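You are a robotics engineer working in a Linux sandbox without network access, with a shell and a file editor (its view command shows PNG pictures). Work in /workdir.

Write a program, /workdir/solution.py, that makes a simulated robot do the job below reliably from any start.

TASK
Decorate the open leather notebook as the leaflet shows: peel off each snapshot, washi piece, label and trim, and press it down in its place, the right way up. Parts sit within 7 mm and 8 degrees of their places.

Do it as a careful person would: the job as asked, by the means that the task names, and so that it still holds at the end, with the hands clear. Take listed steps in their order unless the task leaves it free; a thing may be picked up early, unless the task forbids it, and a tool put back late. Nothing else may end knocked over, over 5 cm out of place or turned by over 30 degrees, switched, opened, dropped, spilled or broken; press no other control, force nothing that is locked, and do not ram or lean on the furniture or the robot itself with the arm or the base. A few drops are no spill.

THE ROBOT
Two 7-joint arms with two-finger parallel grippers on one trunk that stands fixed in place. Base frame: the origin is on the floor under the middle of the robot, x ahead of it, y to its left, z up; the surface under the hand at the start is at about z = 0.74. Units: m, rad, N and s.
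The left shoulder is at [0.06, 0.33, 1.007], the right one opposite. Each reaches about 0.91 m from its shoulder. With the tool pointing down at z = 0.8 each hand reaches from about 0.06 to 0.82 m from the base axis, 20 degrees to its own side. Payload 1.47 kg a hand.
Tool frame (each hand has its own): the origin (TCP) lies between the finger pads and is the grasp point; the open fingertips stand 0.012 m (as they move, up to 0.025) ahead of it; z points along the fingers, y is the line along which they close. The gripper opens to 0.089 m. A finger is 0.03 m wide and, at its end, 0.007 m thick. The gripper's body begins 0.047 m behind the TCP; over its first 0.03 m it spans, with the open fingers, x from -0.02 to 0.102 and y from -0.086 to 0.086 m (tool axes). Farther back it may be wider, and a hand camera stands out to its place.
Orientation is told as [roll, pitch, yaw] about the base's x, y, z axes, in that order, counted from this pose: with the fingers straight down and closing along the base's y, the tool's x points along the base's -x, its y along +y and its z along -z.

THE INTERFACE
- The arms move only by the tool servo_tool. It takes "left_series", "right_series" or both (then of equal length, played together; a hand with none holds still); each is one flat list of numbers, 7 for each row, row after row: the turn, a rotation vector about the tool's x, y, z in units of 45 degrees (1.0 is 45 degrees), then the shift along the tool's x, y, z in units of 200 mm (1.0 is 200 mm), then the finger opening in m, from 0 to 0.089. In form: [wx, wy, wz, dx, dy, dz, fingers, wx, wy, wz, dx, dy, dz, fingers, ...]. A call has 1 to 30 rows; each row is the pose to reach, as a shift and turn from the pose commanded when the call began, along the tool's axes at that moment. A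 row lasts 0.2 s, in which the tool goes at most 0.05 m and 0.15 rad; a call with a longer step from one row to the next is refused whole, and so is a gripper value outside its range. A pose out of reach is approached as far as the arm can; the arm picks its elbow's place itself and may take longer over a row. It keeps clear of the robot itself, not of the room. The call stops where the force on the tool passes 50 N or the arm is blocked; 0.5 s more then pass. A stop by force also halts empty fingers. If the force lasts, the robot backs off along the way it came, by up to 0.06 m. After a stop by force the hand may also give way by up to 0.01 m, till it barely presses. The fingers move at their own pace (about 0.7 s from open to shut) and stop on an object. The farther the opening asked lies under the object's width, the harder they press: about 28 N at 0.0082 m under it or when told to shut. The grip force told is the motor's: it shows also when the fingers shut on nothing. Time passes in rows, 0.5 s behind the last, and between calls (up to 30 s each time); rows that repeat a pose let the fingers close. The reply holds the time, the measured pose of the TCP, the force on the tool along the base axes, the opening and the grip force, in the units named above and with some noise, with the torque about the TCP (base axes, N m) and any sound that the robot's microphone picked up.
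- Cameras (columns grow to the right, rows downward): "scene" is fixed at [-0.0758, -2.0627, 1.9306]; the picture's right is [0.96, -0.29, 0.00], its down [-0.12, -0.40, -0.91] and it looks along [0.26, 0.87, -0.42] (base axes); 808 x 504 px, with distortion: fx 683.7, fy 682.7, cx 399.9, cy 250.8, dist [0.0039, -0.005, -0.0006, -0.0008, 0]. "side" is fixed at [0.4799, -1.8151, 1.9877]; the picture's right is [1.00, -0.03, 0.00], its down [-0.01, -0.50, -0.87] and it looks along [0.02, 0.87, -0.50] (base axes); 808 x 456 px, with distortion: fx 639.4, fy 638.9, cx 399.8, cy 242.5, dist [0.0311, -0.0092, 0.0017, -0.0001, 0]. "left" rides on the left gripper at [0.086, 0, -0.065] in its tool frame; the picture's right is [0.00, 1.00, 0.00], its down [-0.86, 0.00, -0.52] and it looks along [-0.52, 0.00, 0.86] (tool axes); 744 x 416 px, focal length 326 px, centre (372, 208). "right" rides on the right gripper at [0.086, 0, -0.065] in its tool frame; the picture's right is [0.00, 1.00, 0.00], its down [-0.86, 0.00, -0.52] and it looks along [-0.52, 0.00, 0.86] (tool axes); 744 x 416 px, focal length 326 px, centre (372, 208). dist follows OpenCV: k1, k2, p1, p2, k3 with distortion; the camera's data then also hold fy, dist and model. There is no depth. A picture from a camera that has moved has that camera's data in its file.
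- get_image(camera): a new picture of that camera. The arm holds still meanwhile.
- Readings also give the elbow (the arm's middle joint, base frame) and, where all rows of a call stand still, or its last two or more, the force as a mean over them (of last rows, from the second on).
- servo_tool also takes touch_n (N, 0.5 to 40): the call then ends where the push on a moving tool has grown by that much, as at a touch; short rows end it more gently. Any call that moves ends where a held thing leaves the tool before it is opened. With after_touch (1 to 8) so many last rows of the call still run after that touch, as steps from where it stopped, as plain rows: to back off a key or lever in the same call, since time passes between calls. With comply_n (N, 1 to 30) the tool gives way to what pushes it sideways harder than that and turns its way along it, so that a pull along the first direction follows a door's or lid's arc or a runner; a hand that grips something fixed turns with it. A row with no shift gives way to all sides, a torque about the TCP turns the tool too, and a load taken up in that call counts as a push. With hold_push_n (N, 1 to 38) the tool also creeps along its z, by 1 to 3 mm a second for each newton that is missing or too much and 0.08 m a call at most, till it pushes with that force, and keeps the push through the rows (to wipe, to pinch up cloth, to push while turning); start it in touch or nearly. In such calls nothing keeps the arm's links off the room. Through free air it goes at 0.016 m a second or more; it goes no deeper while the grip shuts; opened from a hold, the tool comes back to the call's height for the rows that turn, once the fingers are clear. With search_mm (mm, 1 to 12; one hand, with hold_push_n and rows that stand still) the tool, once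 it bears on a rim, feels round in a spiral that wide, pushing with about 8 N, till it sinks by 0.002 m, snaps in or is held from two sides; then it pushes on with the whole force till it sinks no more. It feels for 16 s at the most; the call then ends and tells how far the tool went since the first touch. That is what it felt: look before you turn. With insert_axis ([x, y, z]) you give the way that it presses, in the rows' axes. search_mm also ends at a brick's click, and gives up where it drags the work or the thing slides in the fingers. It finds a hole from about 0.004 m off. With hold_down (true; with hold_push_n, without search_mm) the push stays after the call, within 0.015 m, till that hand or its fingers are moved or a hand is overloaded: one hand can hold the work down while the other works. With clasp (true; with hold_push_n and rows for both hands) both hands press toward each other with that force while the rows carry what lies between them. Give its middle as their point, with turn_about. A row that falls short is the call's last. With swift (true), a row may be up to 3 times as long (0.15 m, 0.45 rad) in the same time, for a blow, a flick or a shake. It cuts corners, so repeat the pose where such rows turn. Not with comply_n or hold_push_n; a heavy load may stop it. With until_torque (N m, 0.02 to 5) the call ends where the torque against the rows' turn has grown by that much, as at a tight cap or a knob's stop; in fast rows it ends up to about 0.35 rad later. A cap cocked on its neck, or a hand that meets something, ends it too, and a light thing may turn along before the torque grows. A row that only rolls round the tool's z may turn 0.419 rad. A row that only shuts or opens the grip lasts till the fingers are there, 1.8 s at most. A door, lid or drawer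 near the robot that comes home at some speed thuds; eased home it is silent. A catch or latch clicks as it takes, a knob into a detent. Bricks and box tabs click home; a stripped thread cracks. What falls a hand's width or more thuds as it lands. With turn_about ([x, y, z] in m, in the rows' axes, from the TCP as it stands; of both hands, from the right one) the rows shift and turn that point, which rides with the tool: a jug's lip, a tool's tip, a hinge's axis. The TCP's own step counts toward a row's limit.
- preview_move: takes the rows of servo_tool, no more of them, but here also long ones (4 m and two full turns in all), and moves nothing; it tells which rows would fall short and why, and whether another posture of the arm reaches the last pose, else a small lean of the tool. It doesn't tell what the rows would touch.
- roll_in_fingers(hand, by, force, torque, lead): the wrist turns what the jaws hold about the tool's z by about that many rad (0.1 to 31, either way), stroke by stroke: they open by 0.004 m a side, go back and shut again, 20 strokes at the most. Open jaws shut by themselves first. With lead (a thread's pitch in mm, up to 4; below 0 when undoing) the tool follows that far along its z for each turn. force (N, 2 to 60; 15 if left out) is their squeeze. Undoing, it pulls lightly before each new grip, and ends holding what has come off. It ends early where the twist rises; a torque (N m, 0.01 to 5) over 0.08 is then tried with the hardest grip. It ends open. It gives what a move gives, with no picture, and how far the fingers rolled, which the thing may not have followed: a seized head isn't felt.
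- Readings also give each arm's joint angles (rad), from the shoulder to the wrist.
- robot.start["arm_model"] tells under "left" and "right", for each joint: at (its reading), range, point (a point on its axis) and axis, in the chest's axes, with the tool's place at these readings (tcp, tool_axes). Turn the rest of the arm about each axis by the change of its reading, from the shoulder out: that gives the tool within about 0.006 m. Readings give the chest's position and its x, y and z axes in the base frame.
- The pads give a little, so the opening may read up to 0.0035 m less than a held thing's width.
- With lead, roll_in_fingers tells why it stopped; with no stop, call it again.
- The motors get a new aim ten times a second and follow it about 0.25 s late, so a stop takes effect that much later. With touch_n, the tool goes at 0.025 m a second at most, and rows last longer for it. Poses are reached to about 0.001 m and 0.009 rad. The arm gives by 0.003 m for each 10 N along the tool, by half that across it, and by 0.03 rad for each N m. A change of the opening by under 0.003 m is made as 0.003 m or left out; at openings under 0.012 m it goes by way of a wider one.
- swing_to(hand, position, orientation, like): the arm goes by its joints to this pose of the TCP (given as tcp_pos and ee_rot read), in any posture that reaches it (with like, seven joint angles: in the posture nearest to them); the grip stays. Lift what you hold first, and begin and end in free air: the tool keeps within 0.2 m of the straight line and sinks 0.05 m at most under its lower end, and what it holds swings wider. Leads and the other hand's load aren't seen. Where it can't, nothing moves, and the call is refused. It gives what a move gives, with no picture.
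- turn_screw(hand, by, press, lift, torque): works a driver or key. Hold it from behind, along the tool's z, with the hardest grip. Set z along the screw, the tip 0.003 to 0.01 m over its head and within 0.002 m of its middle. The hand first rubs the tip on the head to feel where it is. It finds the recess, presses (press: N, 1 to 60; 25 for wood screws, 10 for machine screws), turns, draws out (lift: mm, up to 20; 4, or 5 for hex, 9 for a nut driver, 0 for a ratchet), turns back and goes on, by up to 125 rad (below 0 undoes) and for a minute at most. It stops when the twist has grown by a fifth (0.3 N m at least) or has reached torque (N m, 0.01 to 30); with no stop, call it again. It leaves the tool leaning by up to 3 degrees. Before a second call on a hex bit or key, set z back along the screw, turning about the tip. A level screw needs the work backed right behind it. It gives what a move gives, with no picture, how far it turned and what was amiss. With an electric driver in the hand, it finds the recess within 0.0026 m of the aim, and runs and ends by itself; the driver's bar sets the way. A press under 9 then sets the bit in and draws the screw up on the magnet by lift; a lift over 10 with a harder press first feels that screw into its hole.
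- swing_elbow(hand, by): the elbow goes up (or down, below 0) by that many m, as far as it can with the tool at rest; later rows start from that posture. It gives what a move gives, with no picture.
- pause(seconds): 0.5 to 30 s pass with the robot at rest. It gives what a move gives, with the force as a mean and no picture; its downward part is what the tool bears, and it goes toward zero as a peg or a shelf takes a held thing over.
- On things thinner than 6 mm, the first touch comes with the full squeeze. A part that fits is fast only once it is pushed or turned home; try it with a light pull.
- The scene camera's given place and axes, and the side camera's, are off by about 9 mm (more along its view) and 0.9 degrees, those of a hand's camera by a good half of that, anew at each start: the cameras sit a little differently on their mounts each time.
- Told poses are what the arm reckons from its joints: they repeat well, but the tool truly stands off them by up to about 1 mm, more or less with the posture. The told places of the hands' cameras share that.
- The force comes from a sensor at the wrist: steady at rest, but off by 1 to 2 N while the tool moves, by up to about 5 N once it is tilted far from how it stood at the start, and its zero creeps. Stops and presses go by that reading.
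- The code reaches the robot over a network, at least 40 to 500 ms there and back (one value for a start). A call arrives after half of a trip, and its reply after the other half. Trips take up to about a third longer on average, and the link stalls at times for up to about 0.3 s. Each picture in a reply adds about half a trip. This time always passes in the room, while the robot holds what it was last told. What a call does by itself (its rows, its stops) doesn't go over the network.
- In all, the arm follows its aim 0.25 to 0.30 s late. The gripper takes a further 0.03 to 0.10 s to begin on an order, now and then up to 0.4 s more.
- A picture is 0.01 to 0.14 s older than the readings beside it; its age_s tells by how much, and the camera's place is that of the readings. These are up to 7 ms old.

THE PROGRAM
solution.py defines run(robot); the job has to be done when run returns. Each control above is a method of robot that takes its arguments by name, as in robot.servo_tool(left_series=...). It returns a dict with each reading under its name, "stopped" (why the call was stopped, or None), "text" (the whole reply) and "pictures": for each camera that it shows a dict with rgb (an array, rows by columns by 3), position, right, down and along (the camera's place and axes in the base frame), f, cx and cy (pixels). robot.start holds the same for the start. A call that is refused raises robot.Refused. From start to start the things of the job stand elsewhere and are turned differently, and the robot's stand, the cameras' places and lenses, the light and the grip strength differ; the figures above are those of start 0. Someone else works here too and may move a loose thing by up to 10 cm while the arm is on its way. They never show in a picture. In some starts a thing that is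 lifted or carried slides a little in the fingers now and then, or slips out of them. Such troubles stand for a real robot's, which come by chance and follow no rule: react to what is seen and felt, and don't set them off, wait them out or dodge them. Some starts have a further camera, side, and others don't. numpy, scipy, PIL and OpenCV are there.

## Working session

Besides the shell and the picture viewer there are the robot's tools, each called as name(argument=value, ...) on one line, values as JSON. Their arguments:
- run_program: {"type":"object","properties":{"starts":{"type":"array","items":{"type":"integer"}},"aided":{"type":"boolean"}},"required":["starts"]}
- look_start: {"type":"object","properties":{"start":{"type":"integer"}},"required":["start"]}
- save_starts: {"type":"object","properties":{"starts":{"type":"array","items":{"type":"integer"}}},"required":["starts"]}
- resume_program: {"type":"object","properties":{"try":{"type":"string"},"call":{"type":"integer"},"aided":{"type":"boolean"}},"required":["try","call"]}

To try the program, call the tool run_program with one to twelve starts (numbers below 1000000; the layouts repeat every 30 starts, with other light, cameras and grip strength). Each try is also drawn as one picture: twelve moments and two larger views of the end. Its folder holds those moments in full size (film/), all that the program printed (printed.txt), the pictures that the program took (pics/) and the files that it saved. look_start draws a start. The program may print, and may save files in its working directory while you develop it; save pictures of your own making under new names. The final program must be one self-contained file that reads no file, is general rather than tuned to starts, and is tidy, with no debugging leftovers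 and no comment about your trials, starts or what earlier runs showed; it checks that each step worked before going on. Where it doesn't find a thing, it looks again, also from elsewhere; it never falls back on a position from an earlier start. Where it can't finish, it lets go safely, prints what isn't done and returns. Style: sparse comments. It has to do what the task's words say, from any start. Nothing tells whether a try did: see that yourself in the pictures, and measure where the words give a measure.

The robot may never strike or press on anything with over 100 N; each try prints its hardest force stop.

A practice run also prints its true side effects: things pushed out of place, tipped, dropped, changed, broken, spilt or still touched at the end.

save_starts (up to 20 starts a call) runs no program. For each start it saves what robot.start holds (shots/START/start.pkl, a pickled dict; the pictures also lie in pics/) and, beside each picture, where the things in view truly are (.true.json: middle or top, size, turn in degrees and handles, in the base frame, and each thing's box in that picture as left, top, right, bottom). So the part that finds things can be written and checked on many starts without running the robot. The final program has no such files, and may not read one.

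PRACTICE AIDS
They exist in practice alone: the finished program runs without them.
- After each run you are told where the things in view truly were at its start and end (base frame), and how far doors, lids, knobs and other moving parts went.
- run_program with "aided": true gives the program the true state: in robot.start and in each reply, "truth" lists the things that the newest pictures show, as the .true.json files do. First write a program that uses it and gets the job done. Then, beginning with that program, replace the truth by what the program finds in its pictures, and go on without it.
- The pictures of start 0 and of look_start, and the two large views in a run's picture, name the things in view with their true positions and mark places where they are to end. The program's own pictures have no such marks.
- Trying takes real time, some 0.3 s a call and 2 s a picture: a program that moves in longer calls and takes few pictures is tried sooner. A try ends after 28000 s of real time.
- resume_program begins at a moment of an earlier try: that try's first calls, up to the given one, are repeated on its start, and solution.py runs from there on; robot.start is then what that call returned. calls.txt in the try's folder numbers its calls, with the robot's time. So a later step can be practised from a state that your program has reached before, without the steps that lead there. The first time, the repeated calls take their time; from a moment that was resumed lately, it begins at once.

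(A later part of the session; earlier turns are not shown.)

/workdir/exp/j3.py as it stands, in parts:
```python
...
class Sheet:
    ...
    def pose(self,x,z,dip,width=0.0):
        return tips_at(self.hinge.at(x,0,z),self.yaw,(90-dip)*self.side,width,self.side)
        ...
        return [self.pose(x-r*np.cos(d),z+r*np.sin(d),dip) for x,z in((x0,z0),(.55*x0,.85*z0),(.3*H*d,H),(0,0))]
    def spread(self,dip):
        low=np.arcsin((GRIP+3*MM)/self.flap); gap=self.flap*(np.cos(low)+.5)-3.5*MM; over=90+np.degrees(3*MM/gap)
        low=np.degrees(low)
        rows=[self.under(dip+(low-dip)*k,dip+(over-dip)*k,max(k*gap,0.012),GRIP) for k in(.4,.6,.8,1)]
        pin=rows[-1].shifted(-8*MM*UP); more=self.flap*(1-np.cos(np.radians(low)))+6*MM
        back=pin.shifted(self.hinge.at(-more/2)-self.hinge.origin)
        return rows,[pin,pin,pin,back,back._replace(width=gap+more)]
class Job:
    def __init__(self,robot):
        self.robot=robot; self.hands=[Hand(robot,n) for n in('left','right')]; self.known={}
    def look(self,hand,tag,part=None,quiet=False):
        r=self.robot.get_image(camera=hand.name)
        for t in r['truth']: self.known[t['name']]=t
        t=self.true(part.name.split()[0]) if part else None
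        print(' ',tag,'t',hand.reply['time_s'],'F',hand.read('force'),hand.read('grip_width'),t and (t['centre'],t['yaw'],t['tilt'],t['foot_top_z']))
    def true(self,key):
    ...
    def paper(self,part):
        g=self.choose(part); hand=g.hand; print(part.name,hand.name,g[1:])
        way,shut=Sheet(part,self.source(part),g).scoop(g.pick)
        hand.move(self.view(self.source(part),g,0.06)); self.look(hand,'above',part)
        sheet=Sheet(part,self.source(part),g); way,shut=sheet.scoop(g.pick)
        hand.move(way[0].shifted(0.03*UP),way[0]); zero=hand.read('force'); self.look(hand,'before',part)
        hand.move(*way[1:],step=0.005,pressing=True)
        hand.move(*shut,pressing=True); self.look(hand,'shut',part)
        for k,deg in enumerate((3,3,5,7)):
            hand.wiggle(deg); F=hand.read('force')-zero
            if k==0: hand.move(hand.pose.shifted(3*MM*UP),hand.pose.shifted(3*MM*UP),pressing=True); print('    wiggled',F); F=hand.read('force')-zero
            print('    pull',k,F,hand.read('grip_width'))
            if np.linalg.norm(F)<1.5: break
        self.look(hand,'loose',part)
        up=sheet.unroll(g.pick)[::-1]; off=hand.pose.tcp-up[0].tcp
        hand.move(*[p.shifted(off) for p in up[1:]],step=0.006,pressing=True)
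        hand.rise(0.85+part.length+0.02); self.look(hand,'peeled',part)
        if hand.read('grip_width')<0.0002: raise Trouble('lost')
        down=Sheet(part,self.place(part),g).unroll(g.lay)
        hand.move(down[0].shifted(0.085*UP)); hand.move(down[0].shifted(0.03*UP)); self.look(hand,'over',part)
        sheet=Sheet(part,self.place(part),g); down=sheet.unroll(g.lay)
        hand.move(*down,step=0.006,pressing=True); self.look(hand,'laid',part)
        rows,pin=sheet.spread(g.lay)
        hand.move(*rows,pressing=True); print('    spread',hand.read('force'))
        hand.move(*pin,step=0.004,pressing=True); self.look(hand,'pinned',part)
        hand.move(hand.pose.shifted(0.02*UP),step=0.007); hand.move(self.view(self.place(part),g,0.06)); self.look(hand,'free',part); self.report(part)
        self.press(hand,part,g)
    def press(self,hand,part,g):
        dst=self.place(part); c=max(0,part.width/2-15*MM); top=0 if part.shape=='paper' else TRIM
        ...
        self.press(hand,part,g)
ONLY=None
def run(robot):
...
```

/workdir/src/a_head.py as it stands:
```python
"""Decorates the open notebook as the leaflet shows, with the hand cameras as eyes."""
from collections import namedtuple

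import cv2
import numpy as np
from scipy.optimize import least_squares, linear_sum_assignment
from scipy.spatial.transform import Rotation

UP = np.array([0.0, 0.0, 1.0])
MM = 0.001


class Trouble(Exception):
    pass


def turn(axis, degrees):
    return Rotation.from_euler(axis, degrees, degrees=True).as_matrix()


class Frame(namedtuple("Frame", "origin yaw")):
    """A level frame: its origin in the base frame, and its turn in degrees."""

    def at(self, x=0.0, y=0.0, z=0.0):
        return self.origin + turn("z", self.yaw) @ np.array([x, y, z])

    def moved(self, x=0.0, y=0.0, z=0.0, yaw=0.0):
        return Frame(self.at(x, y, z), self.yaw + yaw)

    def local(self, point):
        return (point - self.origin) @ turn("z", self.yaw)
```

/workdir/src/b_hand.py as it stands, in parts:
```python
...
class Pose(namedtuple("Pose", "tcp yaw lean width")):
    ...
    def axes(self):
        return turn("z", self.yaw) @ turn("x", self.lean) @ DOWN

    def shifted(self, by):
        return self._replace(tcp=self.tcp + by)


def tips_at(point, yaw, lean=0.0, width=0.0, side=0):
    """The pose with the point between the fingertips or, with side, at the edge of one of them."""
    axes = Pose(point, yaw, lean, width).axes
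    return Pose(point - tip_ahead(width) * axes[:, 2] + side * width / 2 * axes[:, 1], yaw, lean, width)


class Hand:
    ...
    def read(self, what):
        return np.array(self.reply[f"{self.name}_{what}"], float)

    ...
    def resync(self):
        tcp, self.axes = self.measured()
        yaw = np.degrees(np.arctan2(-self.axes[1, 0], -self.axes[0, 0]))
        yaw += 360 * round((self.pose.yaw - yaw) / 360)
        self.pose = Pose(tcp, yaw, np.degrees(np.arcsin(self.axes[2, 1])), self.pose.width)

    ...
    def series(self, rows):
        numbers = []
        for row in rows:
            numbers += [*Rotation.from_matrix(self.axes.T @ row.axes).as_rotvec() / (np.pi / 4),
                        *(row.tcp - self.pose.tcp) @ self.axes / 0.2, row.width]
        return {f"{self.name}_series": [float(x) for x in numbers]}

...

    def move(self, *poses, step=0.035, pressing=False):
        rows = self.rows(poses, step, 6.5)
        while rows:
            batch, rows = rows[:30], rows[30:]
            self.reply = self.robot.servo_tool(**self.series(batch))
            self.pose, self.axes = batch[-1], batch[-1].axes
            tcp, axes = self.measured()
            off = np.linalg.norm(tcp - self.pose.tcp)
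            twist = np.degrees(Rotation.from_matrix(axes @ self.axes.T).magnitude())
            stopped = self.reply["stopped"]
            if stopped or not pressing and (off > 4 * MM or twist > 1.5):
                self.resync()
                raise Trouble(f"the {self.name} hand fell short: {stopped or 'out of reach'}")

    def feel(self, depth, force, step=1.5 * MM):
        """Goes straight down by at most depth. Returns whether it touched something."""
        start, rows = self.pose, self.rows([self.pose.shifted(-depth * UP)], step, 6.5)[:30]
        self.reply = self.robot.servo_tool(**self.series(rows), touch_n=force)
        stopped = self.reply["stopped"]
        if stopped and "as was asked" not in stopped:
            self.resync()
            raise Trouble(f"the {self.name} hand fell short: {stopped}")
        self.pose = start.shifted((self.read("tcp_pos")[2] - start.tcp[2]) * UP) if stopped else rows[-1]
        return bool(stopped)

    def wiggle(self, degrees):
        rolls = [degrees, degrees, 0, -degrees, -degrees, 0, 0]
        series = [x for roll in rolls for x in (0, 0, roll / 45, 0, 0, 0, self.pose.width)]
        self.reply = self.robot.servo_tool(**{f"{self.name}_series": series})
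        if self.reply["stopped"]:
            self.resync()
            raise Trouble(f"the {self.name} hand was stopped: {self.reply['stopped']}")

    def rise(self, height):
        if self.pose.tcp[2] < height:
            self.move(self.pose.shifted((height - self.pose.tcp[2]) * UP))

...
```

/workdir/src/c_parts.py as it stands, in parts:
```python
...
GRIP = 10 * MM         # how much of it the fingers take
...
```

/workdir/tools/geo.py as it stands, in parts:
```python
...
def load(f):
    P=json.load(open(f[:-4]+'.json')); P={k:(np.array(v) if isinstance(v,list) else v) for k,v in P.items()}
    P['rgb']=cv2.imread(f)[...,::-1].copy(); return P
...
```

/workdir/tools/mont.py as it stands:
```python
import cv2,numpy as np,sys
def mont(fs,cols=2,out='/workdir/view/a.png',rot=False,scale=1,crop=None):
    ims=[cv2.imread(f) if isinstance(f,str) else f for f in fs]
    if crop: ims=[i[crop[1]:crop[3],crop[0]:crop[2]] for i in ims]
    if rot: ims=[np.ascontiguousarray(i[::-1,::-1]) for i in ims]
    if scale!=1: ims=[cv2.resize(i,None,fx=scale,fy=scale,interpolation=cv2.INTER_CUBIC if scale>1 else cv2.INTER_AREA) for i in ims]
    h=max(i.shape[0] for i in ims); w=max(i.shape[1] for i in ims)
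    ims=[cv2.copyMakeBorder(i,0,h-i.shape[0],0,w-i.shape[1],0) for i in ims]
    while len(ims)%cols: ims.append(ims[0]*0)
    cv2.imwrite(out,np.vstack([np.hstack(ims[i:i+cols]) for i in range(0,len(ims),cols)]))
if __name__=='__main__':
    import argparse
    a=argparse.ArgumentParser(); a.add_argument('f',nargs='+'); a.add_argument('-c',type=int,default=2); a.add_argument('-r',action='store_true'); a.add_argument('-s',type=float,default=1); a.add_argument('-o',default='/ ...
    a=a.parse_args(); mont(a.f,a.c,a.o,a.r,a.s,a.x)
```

View /workdir/runs/052_start4/film.png

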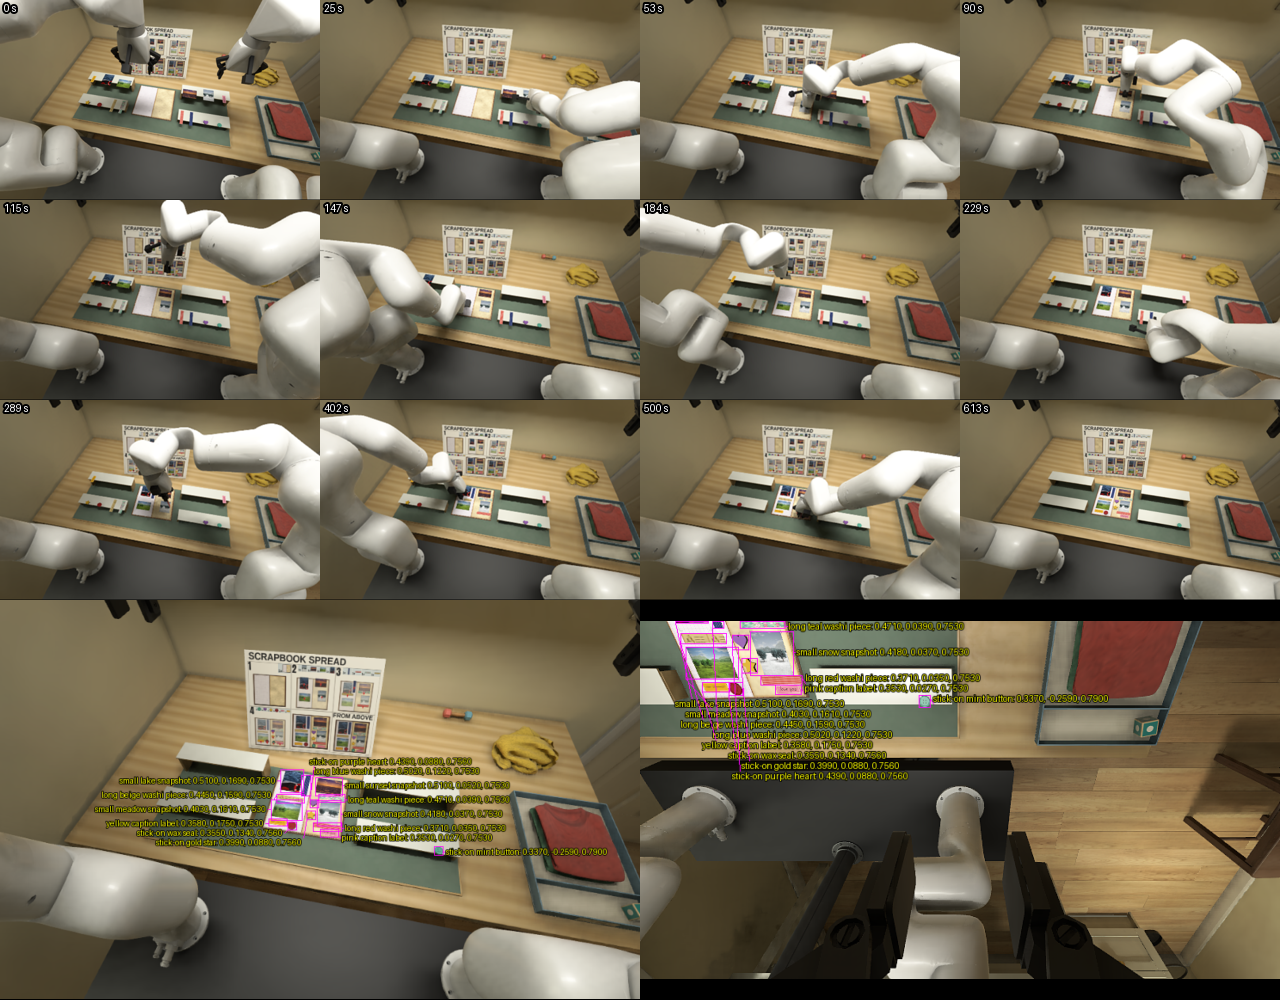

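```bash
cd /workdir && d=runs/052_start4; awk '$2>150 && $2<170' $d/calls.txt | tr '\n' ';'; echo; ls $d/pics | grep -c png; python3 - <<'E'
import json,glob,numpy as np
np.set_printoptions(precision=4,suppress=True)
fs=sorted(glob.glob('/workdir/runs/052_start4/pics/*_left.json'))
print(json.load(open(fs[-3])))
for f in fs[-28:]:
    P=json.load(open(f)); r,d,a=[np.array(P[k]) for k in('right','down','along')]
    C=np.array([[0,1,0],[-0.857,0,-0.515],[-0.515,0,0.857]])
    R=np.stack([r,d,a],1)@C
    tcp=np.array(P['position'])-R@np.array([.086,0,-.065]); print(f[-13:],tcp+R[:,2]*0.0245,R[:,2])
E
grep -E "^  (above|down|high|over|open) " $d/printed.txt | tail -16 | cut -c1-120
```

```text
104 152.0 s servo_tool;105 152.1 s get_image;106 153.4 s servo_tool;107 154.9 s servo_tool;108 155.0 s get_image;109 156.6 s servo_tool;110 158.8 s servo_tool;111 160.2 s servo_tool;112 162.8 s servo_tool;113 163.9 s servo_tool;114 164.0 s preview_move;115 166.2 s servo_tool;116 166.3 s get_image;117 169.0 s servo_tool;118 169.2 s get_image;
131
{'position': [0.5223, 0.0894, 0.9294], 'right': [0.0162, -0.9999, -0.006], 'down': [-0.857, -0.0169, 0.515], 'along': [-0.515, -0.0031, -0.8572], 'f': 326.1, 'cx': 372.0, 'cy': 208.0, 'age_s': 0.046}
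380_left.json [0.3529 0.1743 0.8409] [ 0.0022 -0.1701 -0.9852]
387_left.json [0.3532 0.1751 0.8416] [ 0.0037 -0.1746 -0.9845]
434_left.json [0.3356 0.3937 0.875 ] [-0.0024  0.0083 -0.9998]
438_left.json [0.3355 0.3948 0.7895] [-0.0024  0.0084 -0.9998]
441_left.json [0.3357 0.3944 0.7928] [-0.0015  0.0063 -0.9999]
444_left.json [0.3532 0.1344 0.8542] [-0.0039  0.0071 -0.9999]
446_left.json [0.3524 0.135  0.7662] [-0.0035  0.0072 -0.9998]
449_left.json [0.3527 0.1346 0.7557] [-0.0042  0.0073 -0.9998]
451_left.json [0.3523 0.1337 0.7711] [-0.0038  0.0072 -0.9997]
456_left.json [0.3528 0.1339 0.8405] [-0.0013  0.006  -0.9998]
459_left.json [0.3367 0.4648 0.8754] [-0.0018  0.0052 -0.9998]
462_left.json [0.3368 0.4641 0.7892] [-0.0025  0.0059 -0.9998]
466_left.json [0.3374 0.4649 0.7935] [-0.0018  0.0047 -0.9998]
469_left.json [0.3979 0.0883 0.8541] [-0.005   0.0018 -0.9998]
471_left.json [0.3963 0.0888 0.7658] [-0.0058  0.0019 -0.9998]
474_left.json [0.3971 0.0887 0.7547] [-0.0044  0.0011 -0.9998]
476_left.json [0.3969 0.0879 0.7701] [-0.0039  0.0011 -0.9999]
481_left.json [0.3971 0.0875 0.8397] [-0.0024  0.0022 -0.9998]
484_left.json [ 0.3333 -0.1861  0.8737] [-0.0043  0.005  -0.9998]
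487_left.json [ 0.334  -0.1862  0.7879] [-0.0043  0.0059 -0.9999]
490_left.json [ 0.3338 -0.1859  0.7909] [-0.0046  0.0104 -0.9998]
494_left.json [0.4359 0.0889 0.854 ] [-0.0036  0.0084 -0.9999]
496_left.json [0.436  0.0887 0.766 ] [-0.0039  0.0075 -0.9997]
499_left.json [0.436  0.0891 0.755 ] [-0.0032  0.0076 -0.9998]
501_left.json [0.4366 0.0888 0.7706] [-0.0033  0.0075 -0.9998]
506_left.json [0.4363 0.0886 0.8399] [-0.      0.006  -0.9998]
509_left.json [ 0.3343 -0.2567  0.8725] [-0.0043  0.006  -0.9998]
517_left.json [0.3707 0.3306 1.2757] [-0.0038  0.0061 -0.9999]
  above t 523.7 F [-0.1 -0.2  0.1] 0.06 ([0.337, 0.391, 0.79], -90.0, 0, [0.787, 0.792])
  down t 526.5 F [ 0.3 -0.2  0.3] 0.0392 ([0.337, 0.391, 0.79], -90.0, 0, [0.787, 0.792])
  high t 533.6 F [0.  0.2 0.1] 0.0252 ([0.355, 0.134, 0.854], -89.0, 0, [0.851, 0.856])
  over t 535.0 F [-0.2  0.5  0.1] 0.0252 ([0.354, 0.134, 0.766], -89.0, 0, [0.763, 0.769])
  open t 538.7 F [-0.1  0.4  0.3] 0.0328 ([0.354, 0.134, 0.756], -89.0, 0, [0.753, 0.758])
  above t 549.3 F [-0.1 -0.2 -0.1] 0.06 ([0.338, 0.461, 0.79], -90.0, 0, [0.787, 0.792])
  down t 552.0 F [0.  0.6 0.1] 0.0413 ([0.338, 0.461, 0.79], -90.0, 0, [0.787, 0.792])
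  high t 559.8 F [ 0.2  0.  -0.1] 0.0268 ([0.399, 0.088, 0.854], -88.0, 0, [0.852, 0.857])
  over t 561.2 F [0.  0.2 0. ] 0.0268 ([0.398, 0.088, 0.766], -88.0, 0, [0.763, 0.769])
  open t 564.5 F [0.1 0.3 1. ] 0.0356 ([0.398, 0.088, 0.756], -88.0, 0, [0.753, 0.758])
  above t 575.4 F [-0.1  0.1  0. ] 0.06 ([0.336, -0.19, 0.79], -90.0, 0, [0.787, 0.792])
  down t 578.1 F [0.2 0.6 0.9] 0.04 ([0.336, -0.19, 0.79], -90.0, 0, [0.787, 0.792])
  high t 585.4 F [0.1 0.1 0.1] 0.0256 ([0.438, 0.088, 0.854], -88.0, 0, [0.852, 0.857])
  over t 587.0 F [0.1 0.1 0.3] 0.0256 ([0.438, 0.088, 0.766], -88.0, 0, [0.764, 0.769])
  open t 589.5 F [0.1 0.2 0.2] 0.0344 ([0.439, 0.088, 0.755], -88.0, 0, [0.753, 0.758])
  above t 600.1 F [ 0.1 -0.4 -0.2] 0.06 ([0.337, -0.259, 0.79], -90.0, 0, [0.787, 0.792])
```

```bash
cd /workdir && python3 - <<'E'
s=open('src/b_hand.py').read()
old=s[s.index('    def move(self'):s.index('    def feel')]
new='''    def move(self, *poses, step=0.035, pressing=False):
        """Goes through the poses. While pressing, the tool may lag behind its aim."""
        rows = self.rows(poses, step, 6.5)
        while rows:
            batch, rows = rows[:30], rows[30:]
            self.servo(**self.series(batch))
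            self.pose, self.axes = batch[-1], batch[-1].axes
        if not pressing:
            aim = self.pose
            self.resync()
            twist = np.degrees(Rotation.from_matrix(aim.axes @ self.axes.T).magnitude())
            if np.linalg.norm(aim.tcp - self.pose.tcp) > 12 * MM or twist > 3:
                raise Trouble(f"the {self.name} hand did not reach its aim")

    def servo(self, **order):
        self.reply = self.robot.servo_tool(**order)
        if self.reply["stopped"]:
            self.resync()
            raise Trouble(f"the {self.name} hand was stopped: {self.reply['stopped']}")

'''
s=s.replace(old,new)
old=s[s.index('        self.reply = self.robot.servo_tool(**{f"{self.name}_series": series})'):s.index('    def rise')]
s=s.replace(old,'        self.servo(**{f"{self.name}_series": series})\n\n')
open('src/b_hand.py','w').write(s)

s=open('exp/j3.py').read()
old=s[s.index('    def spread'):s.index('class Job')]
new='''    def astride(self,z,width,opening=None):
        p=tips_at(self.hinge.at(0,0,z),self.yaw,-4*self.side,width,-self.side)
        return p if opening is None else p._replace(width=opening)
    def spread(self,dip):
        r=self.flap-GRIP; d=np.radians((dip+94)/2)
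        slide=[self.pose(-.7*r*np.cos(d),.7*r*np.sin(d),np.degrees(d)),self.astride(.3*r,0),self.astride(MM,0)]
        w=np.linspace(12*MM,self.flap+6*MM,4)
        opening=[self.astride(MM,w[0]),self.astride(MM,w[0])]
        pin=[self.astride(-6*MM,w[0])]*4
        wide=[self.astride(-5*MM,a,b) for a,b in zip([*w[1:],w[-1]],w)]
        return slide,opening,pin,wide
'''
s=s.replace(old,new)
old=s[s.index('        rows,pin=sheet.spread'):s.index("        hand.move(hand.pose.shifted(0.02*UP),step=0.007)")]
new='''        for tag,rows in zip(('slid','opened','pinned','wide'),sheet.spread(g.lay)):
            hand.move(*rows,step=0.005,pressing=True); self.look(hand,tag,part)
'''
s=s.replace(old,new)
old=s[s.index('        for k,deg in enumerate((3,3,5,7)):'):s.index("        self.look(hand,'loose',part)")]
new='''        hand.move(hand.pose.shifted(sheet.hinge.at(1.5*MM,0,5*MM)-sheet.hinge.origin),step=0.003,pressing=True)
        for deg in (3,4,5,7,0):
            F=hand.read('force')-zero; print('    pull',F,hand.read('grip_width'))
            if np.linalg.norm(F)<1.8 or not deg: break
            hand.wiggle(deg)
'''
s=s.replace(old,new)
s=s.replace("        self.press(hand,part,g)\n    def press","        if PRESS: self.press(hand,part,g)\n    def press")
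s=s.replace("hand.move(way[0].shifted(0.03*UP),way[0]); zero","hand.move(way[0].shifted(0.03*UP)); hand.move(way[0],step=0.015); zero")
s=s.replace("ONLY=None","ONLY=('sunset','meadow','lake','red','teal','beige','pink'); PRESS=False")
open('exp/j4.py','w').write(s)
E
cat src/a_head.py src/b_hand.py src/c_parts.py exp/j4.py > solution.py
```

```text
(no output)
```

run_program(starts=[4,18], aided=true)

```text
start 4: the program crashed; ended at 51 s after 39 calls; force stops 0; side effects: none; picture: runs/053_start4/film.png
truly, at the start (base frame, m): small lake snapshot middle [0.498, 0.397, 0.819], turned -90.0 degrees; small meadow snapshot middle [0.486, 0.292, 0.819], turned -90.0 degrees; small sunset snapshot middle [0.486, -0.092, 0.819], turned -90.0 degrees; small snow snapshot middle [0.496, -0.197, 0.819], turned -90.0 degrees; long beige washi piece middle [0.348, 0.315, 0.787], turned 0.0 degrees; long teal washi piece middle [0.348, 0.265, 0.787], turned 0.0 degrees; long red washi piece middle [0.348, -0.065, 0.787], turned 0.0 degrees; long blue washi piece middle [0.348, -0.115, 0.787], turned 0.0 degrees; yellow caption label middle [0.485, 0.482, 0.819], turned 0.0 degrees; pink caption label middle [0.485, -0.282, 0.819], turned 0.0 degrees; stick-on wax seal middle [0.337, 0.39, 0.79], turned -90.0 degrees; stick-on gold star middle [0.338, 0.46, 0.79], turned -90.0 degrees; stick-on purple heart middle [0.337, -0.19, 0.79], turned -90.0 degrees; stick-on mint button middle [0.337, -0.26, 0.79], turned -90.0 degrees; sticker project board middle [0.405, 0.1, 0.779], turned -90.0 degrees; open leather notebook middle [0.44, 0.1, 0.75], turned -90.0 degrees
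truly, at the end (base frame, m): small lake snapshot middle [0.498, 0.397, 0.819], turned -90.0 degrees; small meadow snapshot middle [0.486, 0.292, 0.819], turned -90.0 degrees; small sunset snapshot middle [0.508, 0.043, 0.753], turned -90.0 degrees; small snow snapshot middle [0.496, -0.197, 0.819], turned -90.0 degrees; long beige washi piece middle [0.348, 0.315, 0.787], turned 0.0 degrees; long teal washi piece middle [0.348, 0.265, 0.787], turned 0.0 degrees; long red washi piece middle [0.348, -0.065, 0.787], turned 0.0 degrees; long blue washi piece middle [0.348, -0.115, 0.787], turned 0.0 degrees; yellow caption label middle [0.485, 0.482, 0.819], turned 0.0 degrees; pink caption label middle [0.485, -0.282, 0.819], turned 0.0 degrees; stick-on wax seal middle [0.337, 0.39, 0.79], turned -90.0 degrees; stick-on gold star middle [0.338, 0.46, 0.79], turned -90.0 degrees; stick-on purple heart middle [0.337, -0.19, 0.79], turned -90.0 degrees; stick-on mint button middle [0.337, -0.26, 0.79], turned -90.0 degrees; open leather notebook middle [0.439, 0.1, 0.75], turned -90.0 degrees; sticker project board middle [0.405, 0.1, 0.779], turned -90.0 degrees
  park t 7.5 F [ 0.  -0.3 -0.3] 0.0888 None
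  park t 15.4 F [ 0.2 -0.1 -0.1] 0.0888 None
sunset snapshot right (-90, 1, 32, 68)
  above t 20.0 F [ 0.3 -0.1 -0.6] 0.06 ([0.486, -0.092, 0.819], -90.0, 0, [0.819, 0.819])
  before t 23.6 F [ 0.2 -1.2 -1. ] 0.0159 ([0.486, -0.092, 0.819], -90.0, 0, [0.819, 0.819])
  shut t 28.3 F [ 0.2 -1.1  2.2] 0.0004 ([0.487, -0.092, 0.824], -90.0, 0, [0.819, 0.829])
    pull [ 0.8  2.1 -8.7] 0.0004
    pull [0.3 0.  0.6] 0.0004
  loose t 31.6 F [ 0.5 -1.2 -0.4] 0.0004 ([0.489, -0.092, 0.827], -90.0, 11, [0.819, 0.834])
  peeled t 34.4 F [ 0.3 -1.3 -0.9] 0.0004 ([0.493, -0.092, 0.908], -90.0, 21, [0.895, 0.92])
  over t 37.7 F [ 0.4 -0.6 -0.6] 0.0004 ([0.528, 0.044, 0.808], -90.0, 60, [0.783, 0.833])
  laid t 41.1 F [1.9 0.2 2. ] 0.0004 ([0.514, 0.043, 0.762], -90.0, 0, [0.753, 0.771])
  slid t 43.0 F [ 0.3 -1.5  8.1] 0.0004 ([0.508, 0.043, 0.763], -90.0, 0, [0.753, 0.772])
  opened t 44.6 F [-1.   0.1 -0.1] 0.012 ([0.508, 0.043, 0.76], -90.0, 0, [0.753, 0.768])
  pinned t 46.4 F [ 0.2 -1.7  7.7] 0.0124 ([0.508, 0.043, 0.762], -90.0, 0, [0.753, 0.77])
  wide t 48.0 F [ 0.5 -1.3  5.2] 0.0244 ([0.508, 0.043, 0.753], -90.0, 0, [0.753, 0.754])
  free t 50.7 F [ 0.5  0.1 -0.4] 0.06 ([0.508, 0.043, 0.753], -90.0, 0, [0.753, 0.754])
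  RESULT sunset snapshot [ 1.9 -2.   0. ] 0.0 book [0.439 0.1  ] 0.0 [0.405, 0.1, 0.779] -90.0
Traceback (most recent call last):
  File "solution.py", line 324, in run
    try: (job.paper if part.shape=='paper' else job.trim)(part)
         ~~~~~~~~~~~~~~~~~~~~~~~~~~~~~~~~~~~~~~~~~~~~~~~~^^^^^^
  File "solution.py", line 259, in paper
    g=self.choose(part); hand=g.hand; print(part.name,hand.name,g[1:])
  File "solution.py", line 249, in choose
    if hand.reaches(self.route(part,g)): return g
       ~~~~~~~~~~~~^^^^^^^^^^^^^^^^^^^^
  File "solution.py", line 103, in reaches
    return "fall short" not in self.robot.preview_move(**self.series(rows))["text"]
                               ~~~~~~~~~~~~~~~~~~~~~~~^^^^^^^^^^^^^^^^^^^^^
Refused: row 10 goes too far

start 18: the program crashed; ended at 330 s after 232 calls; force stops 0; side effects: none; picture: runs/053_start18/film.png
truly, at the start (base frame, m): small lake snapshot middle [0.648, 0.297, 0.819], turned -90.0 degrees; small meadow snapshot middle [0.636, 0.192, 0.819], turned -90.0 degrees; small sunset snapshot middle [0.636, -0.192, 0.819], turned -90.0 degrees; small snow snapshot middle [0.646, -0.297, 0.819], turned -90.0 degrees; long beige washi piece middle [0.498, 0.215, 0.787], turned 0.0 degrees; long teal washi piece middle [0.498, 0.165, 0.787], turned 0.0 degrees; long red washi piece middle [0.498, -0.165, 0.787], turned 0.0 degrees; long blue washi piece middle [0.498, -0.215, 0.787], turned 0.0 degrees; yellow caption label middle [0.635, 0.382, 0.819], turned 0.0 degrees; pink caption label middle [0.635, -0.382, 0.819], turned 0.0 degrees; stick-on wax seal middle [0.487, 0.29, 0.79], turned -90.0 degrees; stick-on gold star middle [0.488, 0.36, 0.79], turned -90.0 degrees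; stick-on purple heart middle [0.487, -0.29, 0.79], turned -90.0 degrees; stick-on mint button middle [0.487, -0.36, 0.79], turned -90.0 degrees; sticker project board middle [0.555, 0.0, 0.779], turned -90.0 degrees; open leather notebook middle [0.59, 0.0, 0.75], turned -90.0 degrees
truly, at the end (base frame, m): small lake snapshot middle [0.651, 0.066, 0.753], turned -90.0 degrees; small meadow snapshot middle [0.553, 0.061, 0.753], turned -90.0 degrees; small sunset snapshot middle [0.66, -0.051, 0.753], turned -90.0 degrees; small snow snapshot middle [0.647, -0.297, 0.819], turned -90.0 degrees; long beige washi piece middle [0.596, 0.061, 0.753], turned -90.0 degrees; long teal washi piece middle [0.618, -0.052, 0.753], turned -90.0 degrees; long red washi piece middle [0.52, -0.056, 0.753], turned -90.0 degrees; long blue washi piece middle [0.499, -0.215, 0.787], turned 0.0 degrees; yellow caption label middle [0.636, 0.382, 0.819], turned 0.0 degrees; pink caption label middle [0.497, -0.074, 0.753], turned -90.0 degrees; stick-on purple heart middle [0.487, -0.29, 0.79], turned -90.0 degrees; stick-on mint button middle [0.488, -0.36, 0.79], turned -90.0 degrees; sticker project board middle [0.556, 0.0, 0.779], turned -90.0 degrees; open leather notebook middle [0.591, 0.005, 0.75], turned -90.0 degrees; scrapbook spread leaflet middle [0.869, 0.069, 0.873], turned -98.0 degrees
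.766], -90.0, 0, [0.753, 0.78])
  opened t 268.4 F [-0.1 -0.5  0.3] 0.012 ([0.594, 0.051, 0.766], -90.0, 3, [0.753, 0.779])
  pinned t 270.6 F [-4.3 -0.5  8.9] 0.012 ([0.594, 0.05, 0.765], -90.0, 0, [0.753, 0.778])
  wide t 272.7 F [-2.9 -0.5  5.8] 0.0329 ([0.594, 0.058, 0.753], -90.0, 0, [0.753, 0.753])
  free t 276.0 F [-0.7 -0.2 -0.2] 0.0604 ([0.594, 0.058, 0.753], -90.0, 0, [0.753, 0.753])
  RESULT beige washi [3.3 1.6 0. ] 0.0 book [0.59  0.003] 0.0 [0.556, 0.0, 0.779] -90.0
pink label right (-90, 1, 32, 68)
  above t 290.9 F [0.3 0.3 0. ] 0.0595 ([0.635, -0.382, 0.819], 0.0, 0, [0.819, 0.819])
  before t 296.5 F [0.4 0.  0.5] 0.0161 ([0.635, -0.382, 0.819], 0.0, 0, [0.819, 0.819])
  shut t 300.9 F [0.5 0.  0.5] 0.0004 ([0.635, -0.382, 0.823], 0.0, 16, [0.818, 0.828])
    pull [ 0.   0.  -0.1] 0.0004
  loose t 302.5 F [0.4 0.  0.4] 0.0004 ([0.637, -0.382, 0.826], 0.0, 12, [0.819, 0.832])
  peeled t 305.9 F [ 0.5 -0.2  0.3] 0.0004 ([0.64, -0.382, 0.899], 0.0, 33, [0.885, 0.913])
  over t 311.4 F [0.2 0.2 0.5] 0.0004 ([0.495, -0.086, 0.803], -91.0, 69, [0.78, 0.827])
  laid t 315.4 F [-1.  -4.1  4.8] 0.0004 ([0.497, -0.078, 0.761], -90.0, 6, [0.753, 0.769])
  slid t 317.6 F [ 2.6 -2.2  3.1] 0.0004 ([0.497, -0.079, 0.762], -90.0, 1, [0.753, 0.77])
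  opened t 319.5 F [1.1 0.1 3.2] 0.0127 ([0.497, -0.074, 0.755], -90.0, 0, [0.753, 0.758])
  pinned t 321.7 F [-2.8 -3.4 15.3] 0.0124 ([0.497, -0.074, 0.753], -90.0, 0, [0.753, 0.753])
  wide t 323.7 F [-2.1 -2.7 13.8] 0.0232 ([0.497, -0.074, 0.753], -90.0, 0, [0.753, 0.753])
  free t 327.1 F [ 0.2 -0.1 -0.1] 0.0595 ([0.497, -0.074, 0.753], -90.0, 0, [0.753, 0.753])
  RESULT pink label [ 6.2 -0.8  0. ] 0.0 book [0.591 0.005] 0.0 [0.556, 0.0, 0.779] -90.0
Traceback (most recent call last):
  File "solution.py", line 329, in run
    for h in job.hands: h.park()
                        ~~~~~~^^
  File "solution.py", line 147, in park
    self.rise(1.0)
    ~~~~~~~~~^^^^^
  File "solution.py", line 143, in rise
    self.move(self.pose.shifted((height - self.pose.tcp[2]) * UP))
    ~~~~~~~~~^^^^^^^^^^^^^^^^^^^^^^^^^^^^^^^^^^^^^^^^^^^^^^^^^^^^^
  File "solution.py", line 117, in move
    raise Trouble(f"the {self.name} hand did not reach its aim")
<run_path>.Trouble: the right hand did not reach its aim
```

```bash
cd /workdir; grep -v -E "^  (above|before|over|high|down|open|loose|peeled|free|park) " runs/053_start18/printed.txt | cut -c1-130 | head -64; tail -3 runs/053_start18/calls.txt
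```

```text
sunset snapshot right (-90, 1, 32, 68)
  shut t 31.6 F [ 0.7 -0.1  3.5] 0.0004 ([0.637, -0.192, 0.824], -90.0, 0, [0.819, 0.829])
    pull [ 1.   2.1 -4.4] 0.0004
    pull [ -1.    1.1 -10.8] 0.0004
    pull [-2.   0.2 -9.2] 0.0004
    pull [-0.3  0.2  0.1] 0.0004
  laid t 51.0 F [ 0.5 -0.4  4.5] 0.0004 ([0.665, -0.056, 0.762], -90.0, 0, [0.753, 0.771])
  slid t 53.2 F [-0.2 -0.9  8.3] 0.0004 ([0.668, -0.056, 0.763], -90.0, 0, [0.753, 0.772])
  opened t 55.1 F [0.8 0.2 2.5] 0.0124 ([0.662, -0.056, 0.76], -90.0, 0, [0.753, 0.767])
  pinned t 57.3 F [-1.9 -2.  11.9] 0.0132 ([0.662, -0.056, 0.76], -90.0, 0, [0.753, 0.768])
  wide t 59.3 F [ 1.2 -0.8  8.2] 0.0252 ([0.659, -0.056, 0.753], -90.0, 0, [0.753, 0.754])
  RESULT sunset snapshot [ 1.9 -1.   0. ] 0.0 book [0.59 0.  ] 0.0 [0.555, 0.0, 0.779] -90.0
meadow snapshot left (270, 1, 32, 68)
  shut t 83.4 F [-3.5  0.1  0.7] 0.0004 ([0.637, 0.192, 0.824], -90.0, 0, [0.819, 0.829])
    pull [ -1.7   0.6 -10.8] 0.0008
    pull [-0.3  0.  -0.1] 0.0004
  laid t 98.2 F [-0.2 -0.6  3.2] 0.0004 ([0.558, 0.055, 0.762], -90.0, 0, [0.753, 0.771])
  slid t 100.4 F [-0.5  0.7  8.1] 0.0004 ([0.561, 0.055, 0.763], -90.0, 0, [0.753, 0.772])
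  opened t 102.3 F [-0.6 -0.1  0.4] 0.012 ([0.555, 0.055, 0.76], -90.0, 0, [0.753, 0.767])
  pinned t 104.5 F [-0.2  1.1  7.6] 0.0127 ([0.557, 0.055, 0.761], -90.0, 0, [0.753, 0.769])
  wide t 106.5 F [0.6 0.7 6. ] 0.0248 ([0.552, 0.055, 0.753], -90.0, 0, [0.753, 0.753])
  RESULT meadow snapshot [ 2.3 -0.4  0. ] 0.0 book [0.591 0.   ] 0.0 [0.556, 0.0, 0.779] -90.0
lake snapshot left (270, 1, 50, 68)
  shut t 124.2 F [-0.6 -0.6  0.4] 0.0004 ([0.654, 0.297, 0.829], -90.0, 0, [0.819, 0.84])
    pull [ 0.1 -0.1  0.2] 0.0004
  laid t 138.5 F [-2.  -0.1  4.7] 0.0004 ([0.657, 0.061, 0.765], -90.0, 0, [0.753, 0.778])
  slid t 140.7 F [-3.8  1.3 16.4] 0.0004 ([0.663, 0.061, 0.766], -90.0, 0, [0.753, 0.78])
  opened t 142.6 F [-1.6 -0.6  2.7] 0.0124 ([0.657, 0.061, 0.765], -90.0, 0, [0.753, 0.777])
  pinned t 144.8 F [-1.  -1.1  8. ] 0.012 ([0.658, 0.061, 0.766], -90.0, 0, [0.753, 0.778])
  wide t 147.0 F [ 0.9 -0.8  6.2] 0.0329 ([0.65, 0.061, 0.753], -90.0, 0, [0.753, 0.753])
  RESULT lake snapshot [ 2.6 -1.4  0. ] 0.0 book [0.59 0.  ] 0.0 [0.556, 0.0, 0.779] -90.0
red washi left (270, 1, 50, 68)
  shut t 163.4 F [-0.7 -0.8  0.9] 0.0004 ([0.503, -0.165, 0.797], 0.0, 0, [0.787, 0.808])
    pull [ 0.3  0.3 -0.3] 0.0004
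  laid t 179.4 F [-1.6 -0.1  2.1] 0.0004 ([0.519, -0.07, 0.765], -90.0, 0, [0.753, 0.778])
  slid t 181.6 F [0.  0.2 9.5] 0.0004 ([0.519, -0.075, 0.766], -90.0, 0, [0.753, 0.78])
  opened t 183.4 F [ 0.2 -0.2  0.3] 0.012 ([0.519, -0.069, 0.765], -90.0, 1, [0.753, 0.778])
  pinned t 185.7 F [-2.9 -0.9  8.1] 0.0124 ([0.519, -0.07, 0.766], -90.0, 0, [0.753, 0.779])
  wide t 187.7 F [-0.9 -0.5  5.7] 0.0329 ([0.519, -0.061, 0.753], -90.0, 0, [0.753, 0.753])
  RESULT red washi [ 1.2 -0.5  0. ] 0.0 book [0.591 0.   ] 0.0 [0.556, 0.0, 0.779] -90.0
teal washi left (270, 1, 50, 68)
  shut t 204.8 F [-0.6 -1.1  0.4] 0.0004 ([0.504, 0.165, 0.797], 0.0, 1, [0.787, 0.808])
    pull [ 0.  -0.1  0. ] 0.0004
  laid t 221.1 F [ 0.9 -1.9  1. ] 0.0004 ([0.617, -0.065, 0.765], -90.0, 0, [0.753, 0.778])
  slid t 223.4 F [-1.2 -1.4  9.4] 0.0004 ([0.617, -0.07, 0.766], -90.0, 0, [0.753, 0.78])
  opened t 225.2 F [ 0.2 -0.4  0.7] 0.012 ([0.617, -0.064, 0.765], -90.0, 0, [0.753, 0.777])
  pinned t 227.4 F [-2.1 -0.9  7.5] 0.012 ([0.617, -0.065, 0.766], -90.0, 0, [0.753, 0.778])
  wide t 229.6 F [-1.2 -0.9  6. ] 0.0336 ([0.617, -0.056, 0.753], -90.0, 0, [0.753, 0.753])
  RESULT teal washi [2.3 0.2 0. ] 0.0 book [0.59  0.001] 0.0 [0.556, 0.0, 0.779] -90.0
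beige washi left (270, 1, 50, 68)
  shut t 247.6 F [-0.8 -1.   0.4] 0.0004 ([0.501, 0.215, 0.799], 0.0, 5, [0.787, 0.81])
    pull [-0.1  0.1 -0.2] 0.0004
  laid t 264.4 F [-0.7 -1.3 -0.6] 0.0004 ([0.594, 0.052, 0.767], -90.0, 3, [0.753, 0.781])
  slid t 266.6 F [-0.9  0.7  8. ] 0.0004 ([0.596, 0.047, 0.766], -90.0, 0, [0.753, 0.78])
  opened t 268.4 F [-0.1 -0.5  0.3] 0.012 ([0.594, 0.051, 0.766], -90.0, 3, [0.753, 0.779])
  pinned t 270.6 F [-4.3 -0.5  8.9] 0.012 ([0.594, 0.05, 0.765], -90.0, 0, [0.753, 0.778])
  wide t 272.7 F [-2.9 -0.5  5.8] 0.0329 ([0.594, 0.058, 0.753], -90.0, 0, [0.753, 0.753])
  RESULT beige washi [3.3 1.6 0. ] 0.0 book [0.59  0.003] 0.0 [0.556, 0.0, 0.779] -90.0
pink label right (-90, 1, 32, 68)
  shut t 300.9 F [0.5 0.  0.5] 0.0004 ([0.635, -0.382, 0.823], 0.0, 16, [0.818, 0.828])
    pull [ 0.   0.  -0.1] 0.0004
  laid t 315.4 F [-1.  -4.1  4.8] 0.0004 ([0.497, -0.078, 0.761], -90.0, 6, [0.753, 0.769])
  slid t 317.6 F [ 2.6 -2.2  3.1] 0.0004 ([0.497, -0.079, 0.762], -90.0, 1, [0.753, 0.77])
  opened t 319.5 F [1.1 0.1 3.2] 0.0127 ([0.497, -0.074, 0.755], -90.0, 0, [0.753, 0.758])
230 327.1 s servo_tool
231 327.4 s get_image
232 329.6 s servo_tool
```

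```bash
cd /workdir && cat > tools/tips.py <<'E'
import json,glob,sys,numpy as np
np.set_printoptions(precision=4,suppress=True)
for f in sys.argv[1:]:
    P=json.load(open(f)); r,d,a=[np.array(P[k]) for k in('right','down','along')]
    C=np.array([[0,1,0],[-0.857,0,-0.515],[-0.515,0,0.857]])
    R=np.stack([r,d,a],1)@C
    tcp=np.array(P['position'])-R@np.array([.086,0,-.065]); print(f[-14:],tcp+R[:,2]*0.0243,R[:,2])
E
python3 tools/tips.py $(ls runs/053_start4/pics/*_right.json | tail -7); python3 tools/mont.py -c 3 -x 130 110 620 416 $(ls runs/053_start4/pics/*_right.png | tail -6)
```

```text
030_right.json [0.5185 0.0457 0.8227] [ 0.3773 -0.004  -0.926 ]
032_right.json [0.4958 0.0458 0.7604] [ 0.3711  0.0021 -0.9284]
035_right.json [0.4988 0.0467 0.7584] [-0.0653  0.0058 -0.9977]
037_right.json [0.4915 0.0453 0.7544] [-0.0745  0.0037 -0.997 ]
039_right.json [0.4949 0.0459 0.7534] [-0.0648  0.0052 -0.9977]
042_right.json [0.4889 0.046  0.7536] [-0.0666  0.0029 -0.9977]
045_right.json [0.5064 0.0469 0.8399] [ 0.1727 -0.0028 -0.9848]
```

View /workdir/view/a.png

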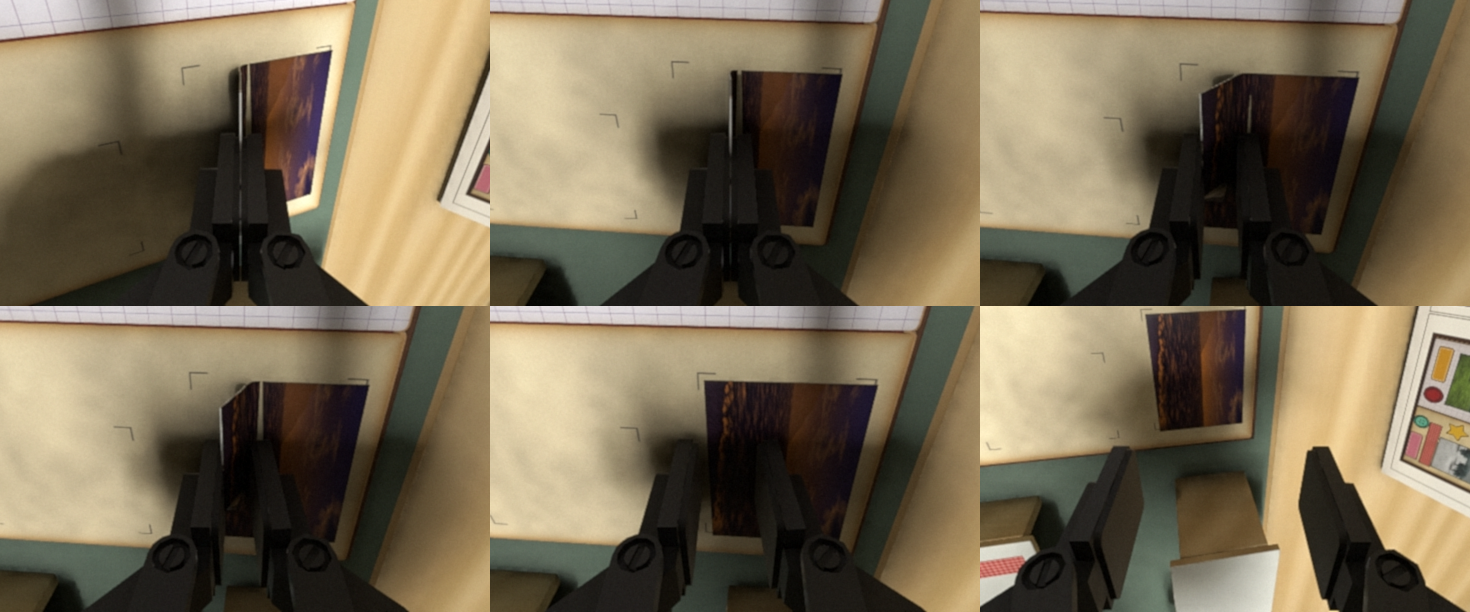

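```bash
cd /workdir && python3 tools/tips.py $(ls runs/053_start18/pics/*_right.json | tail -3); ls runs/053_start18/ runs/053_start18/film; python3 tools/mont.py -c 2 $(ls runs/053_start18/film/*.png | tail -4)
```

```text
262_right.json [ 0.4965 -0.0559  0.755 ] [ 0.0008  0.0634 -0.9978]
264_right.json [ 0.4966 -0.051   0.7551] [ 0.0015  0.061  -0.998 ]
267_right.json [ 0.4981 -0.0702  0.8395] [ 0.0017 -0.1718 -0.9849]
runs/053_start18/:
calls.txt
film
film.png
pics
printed.txt
solution.py

runs/053_start18/film:
00_0s.png
01_22s.png
02_46s.png
03_63s.png
04_79s.png
05_104s.png
06_124s.png
07_157s.png
08_190s.png
09_223s.png
10_283s.png
11_330s.png
```

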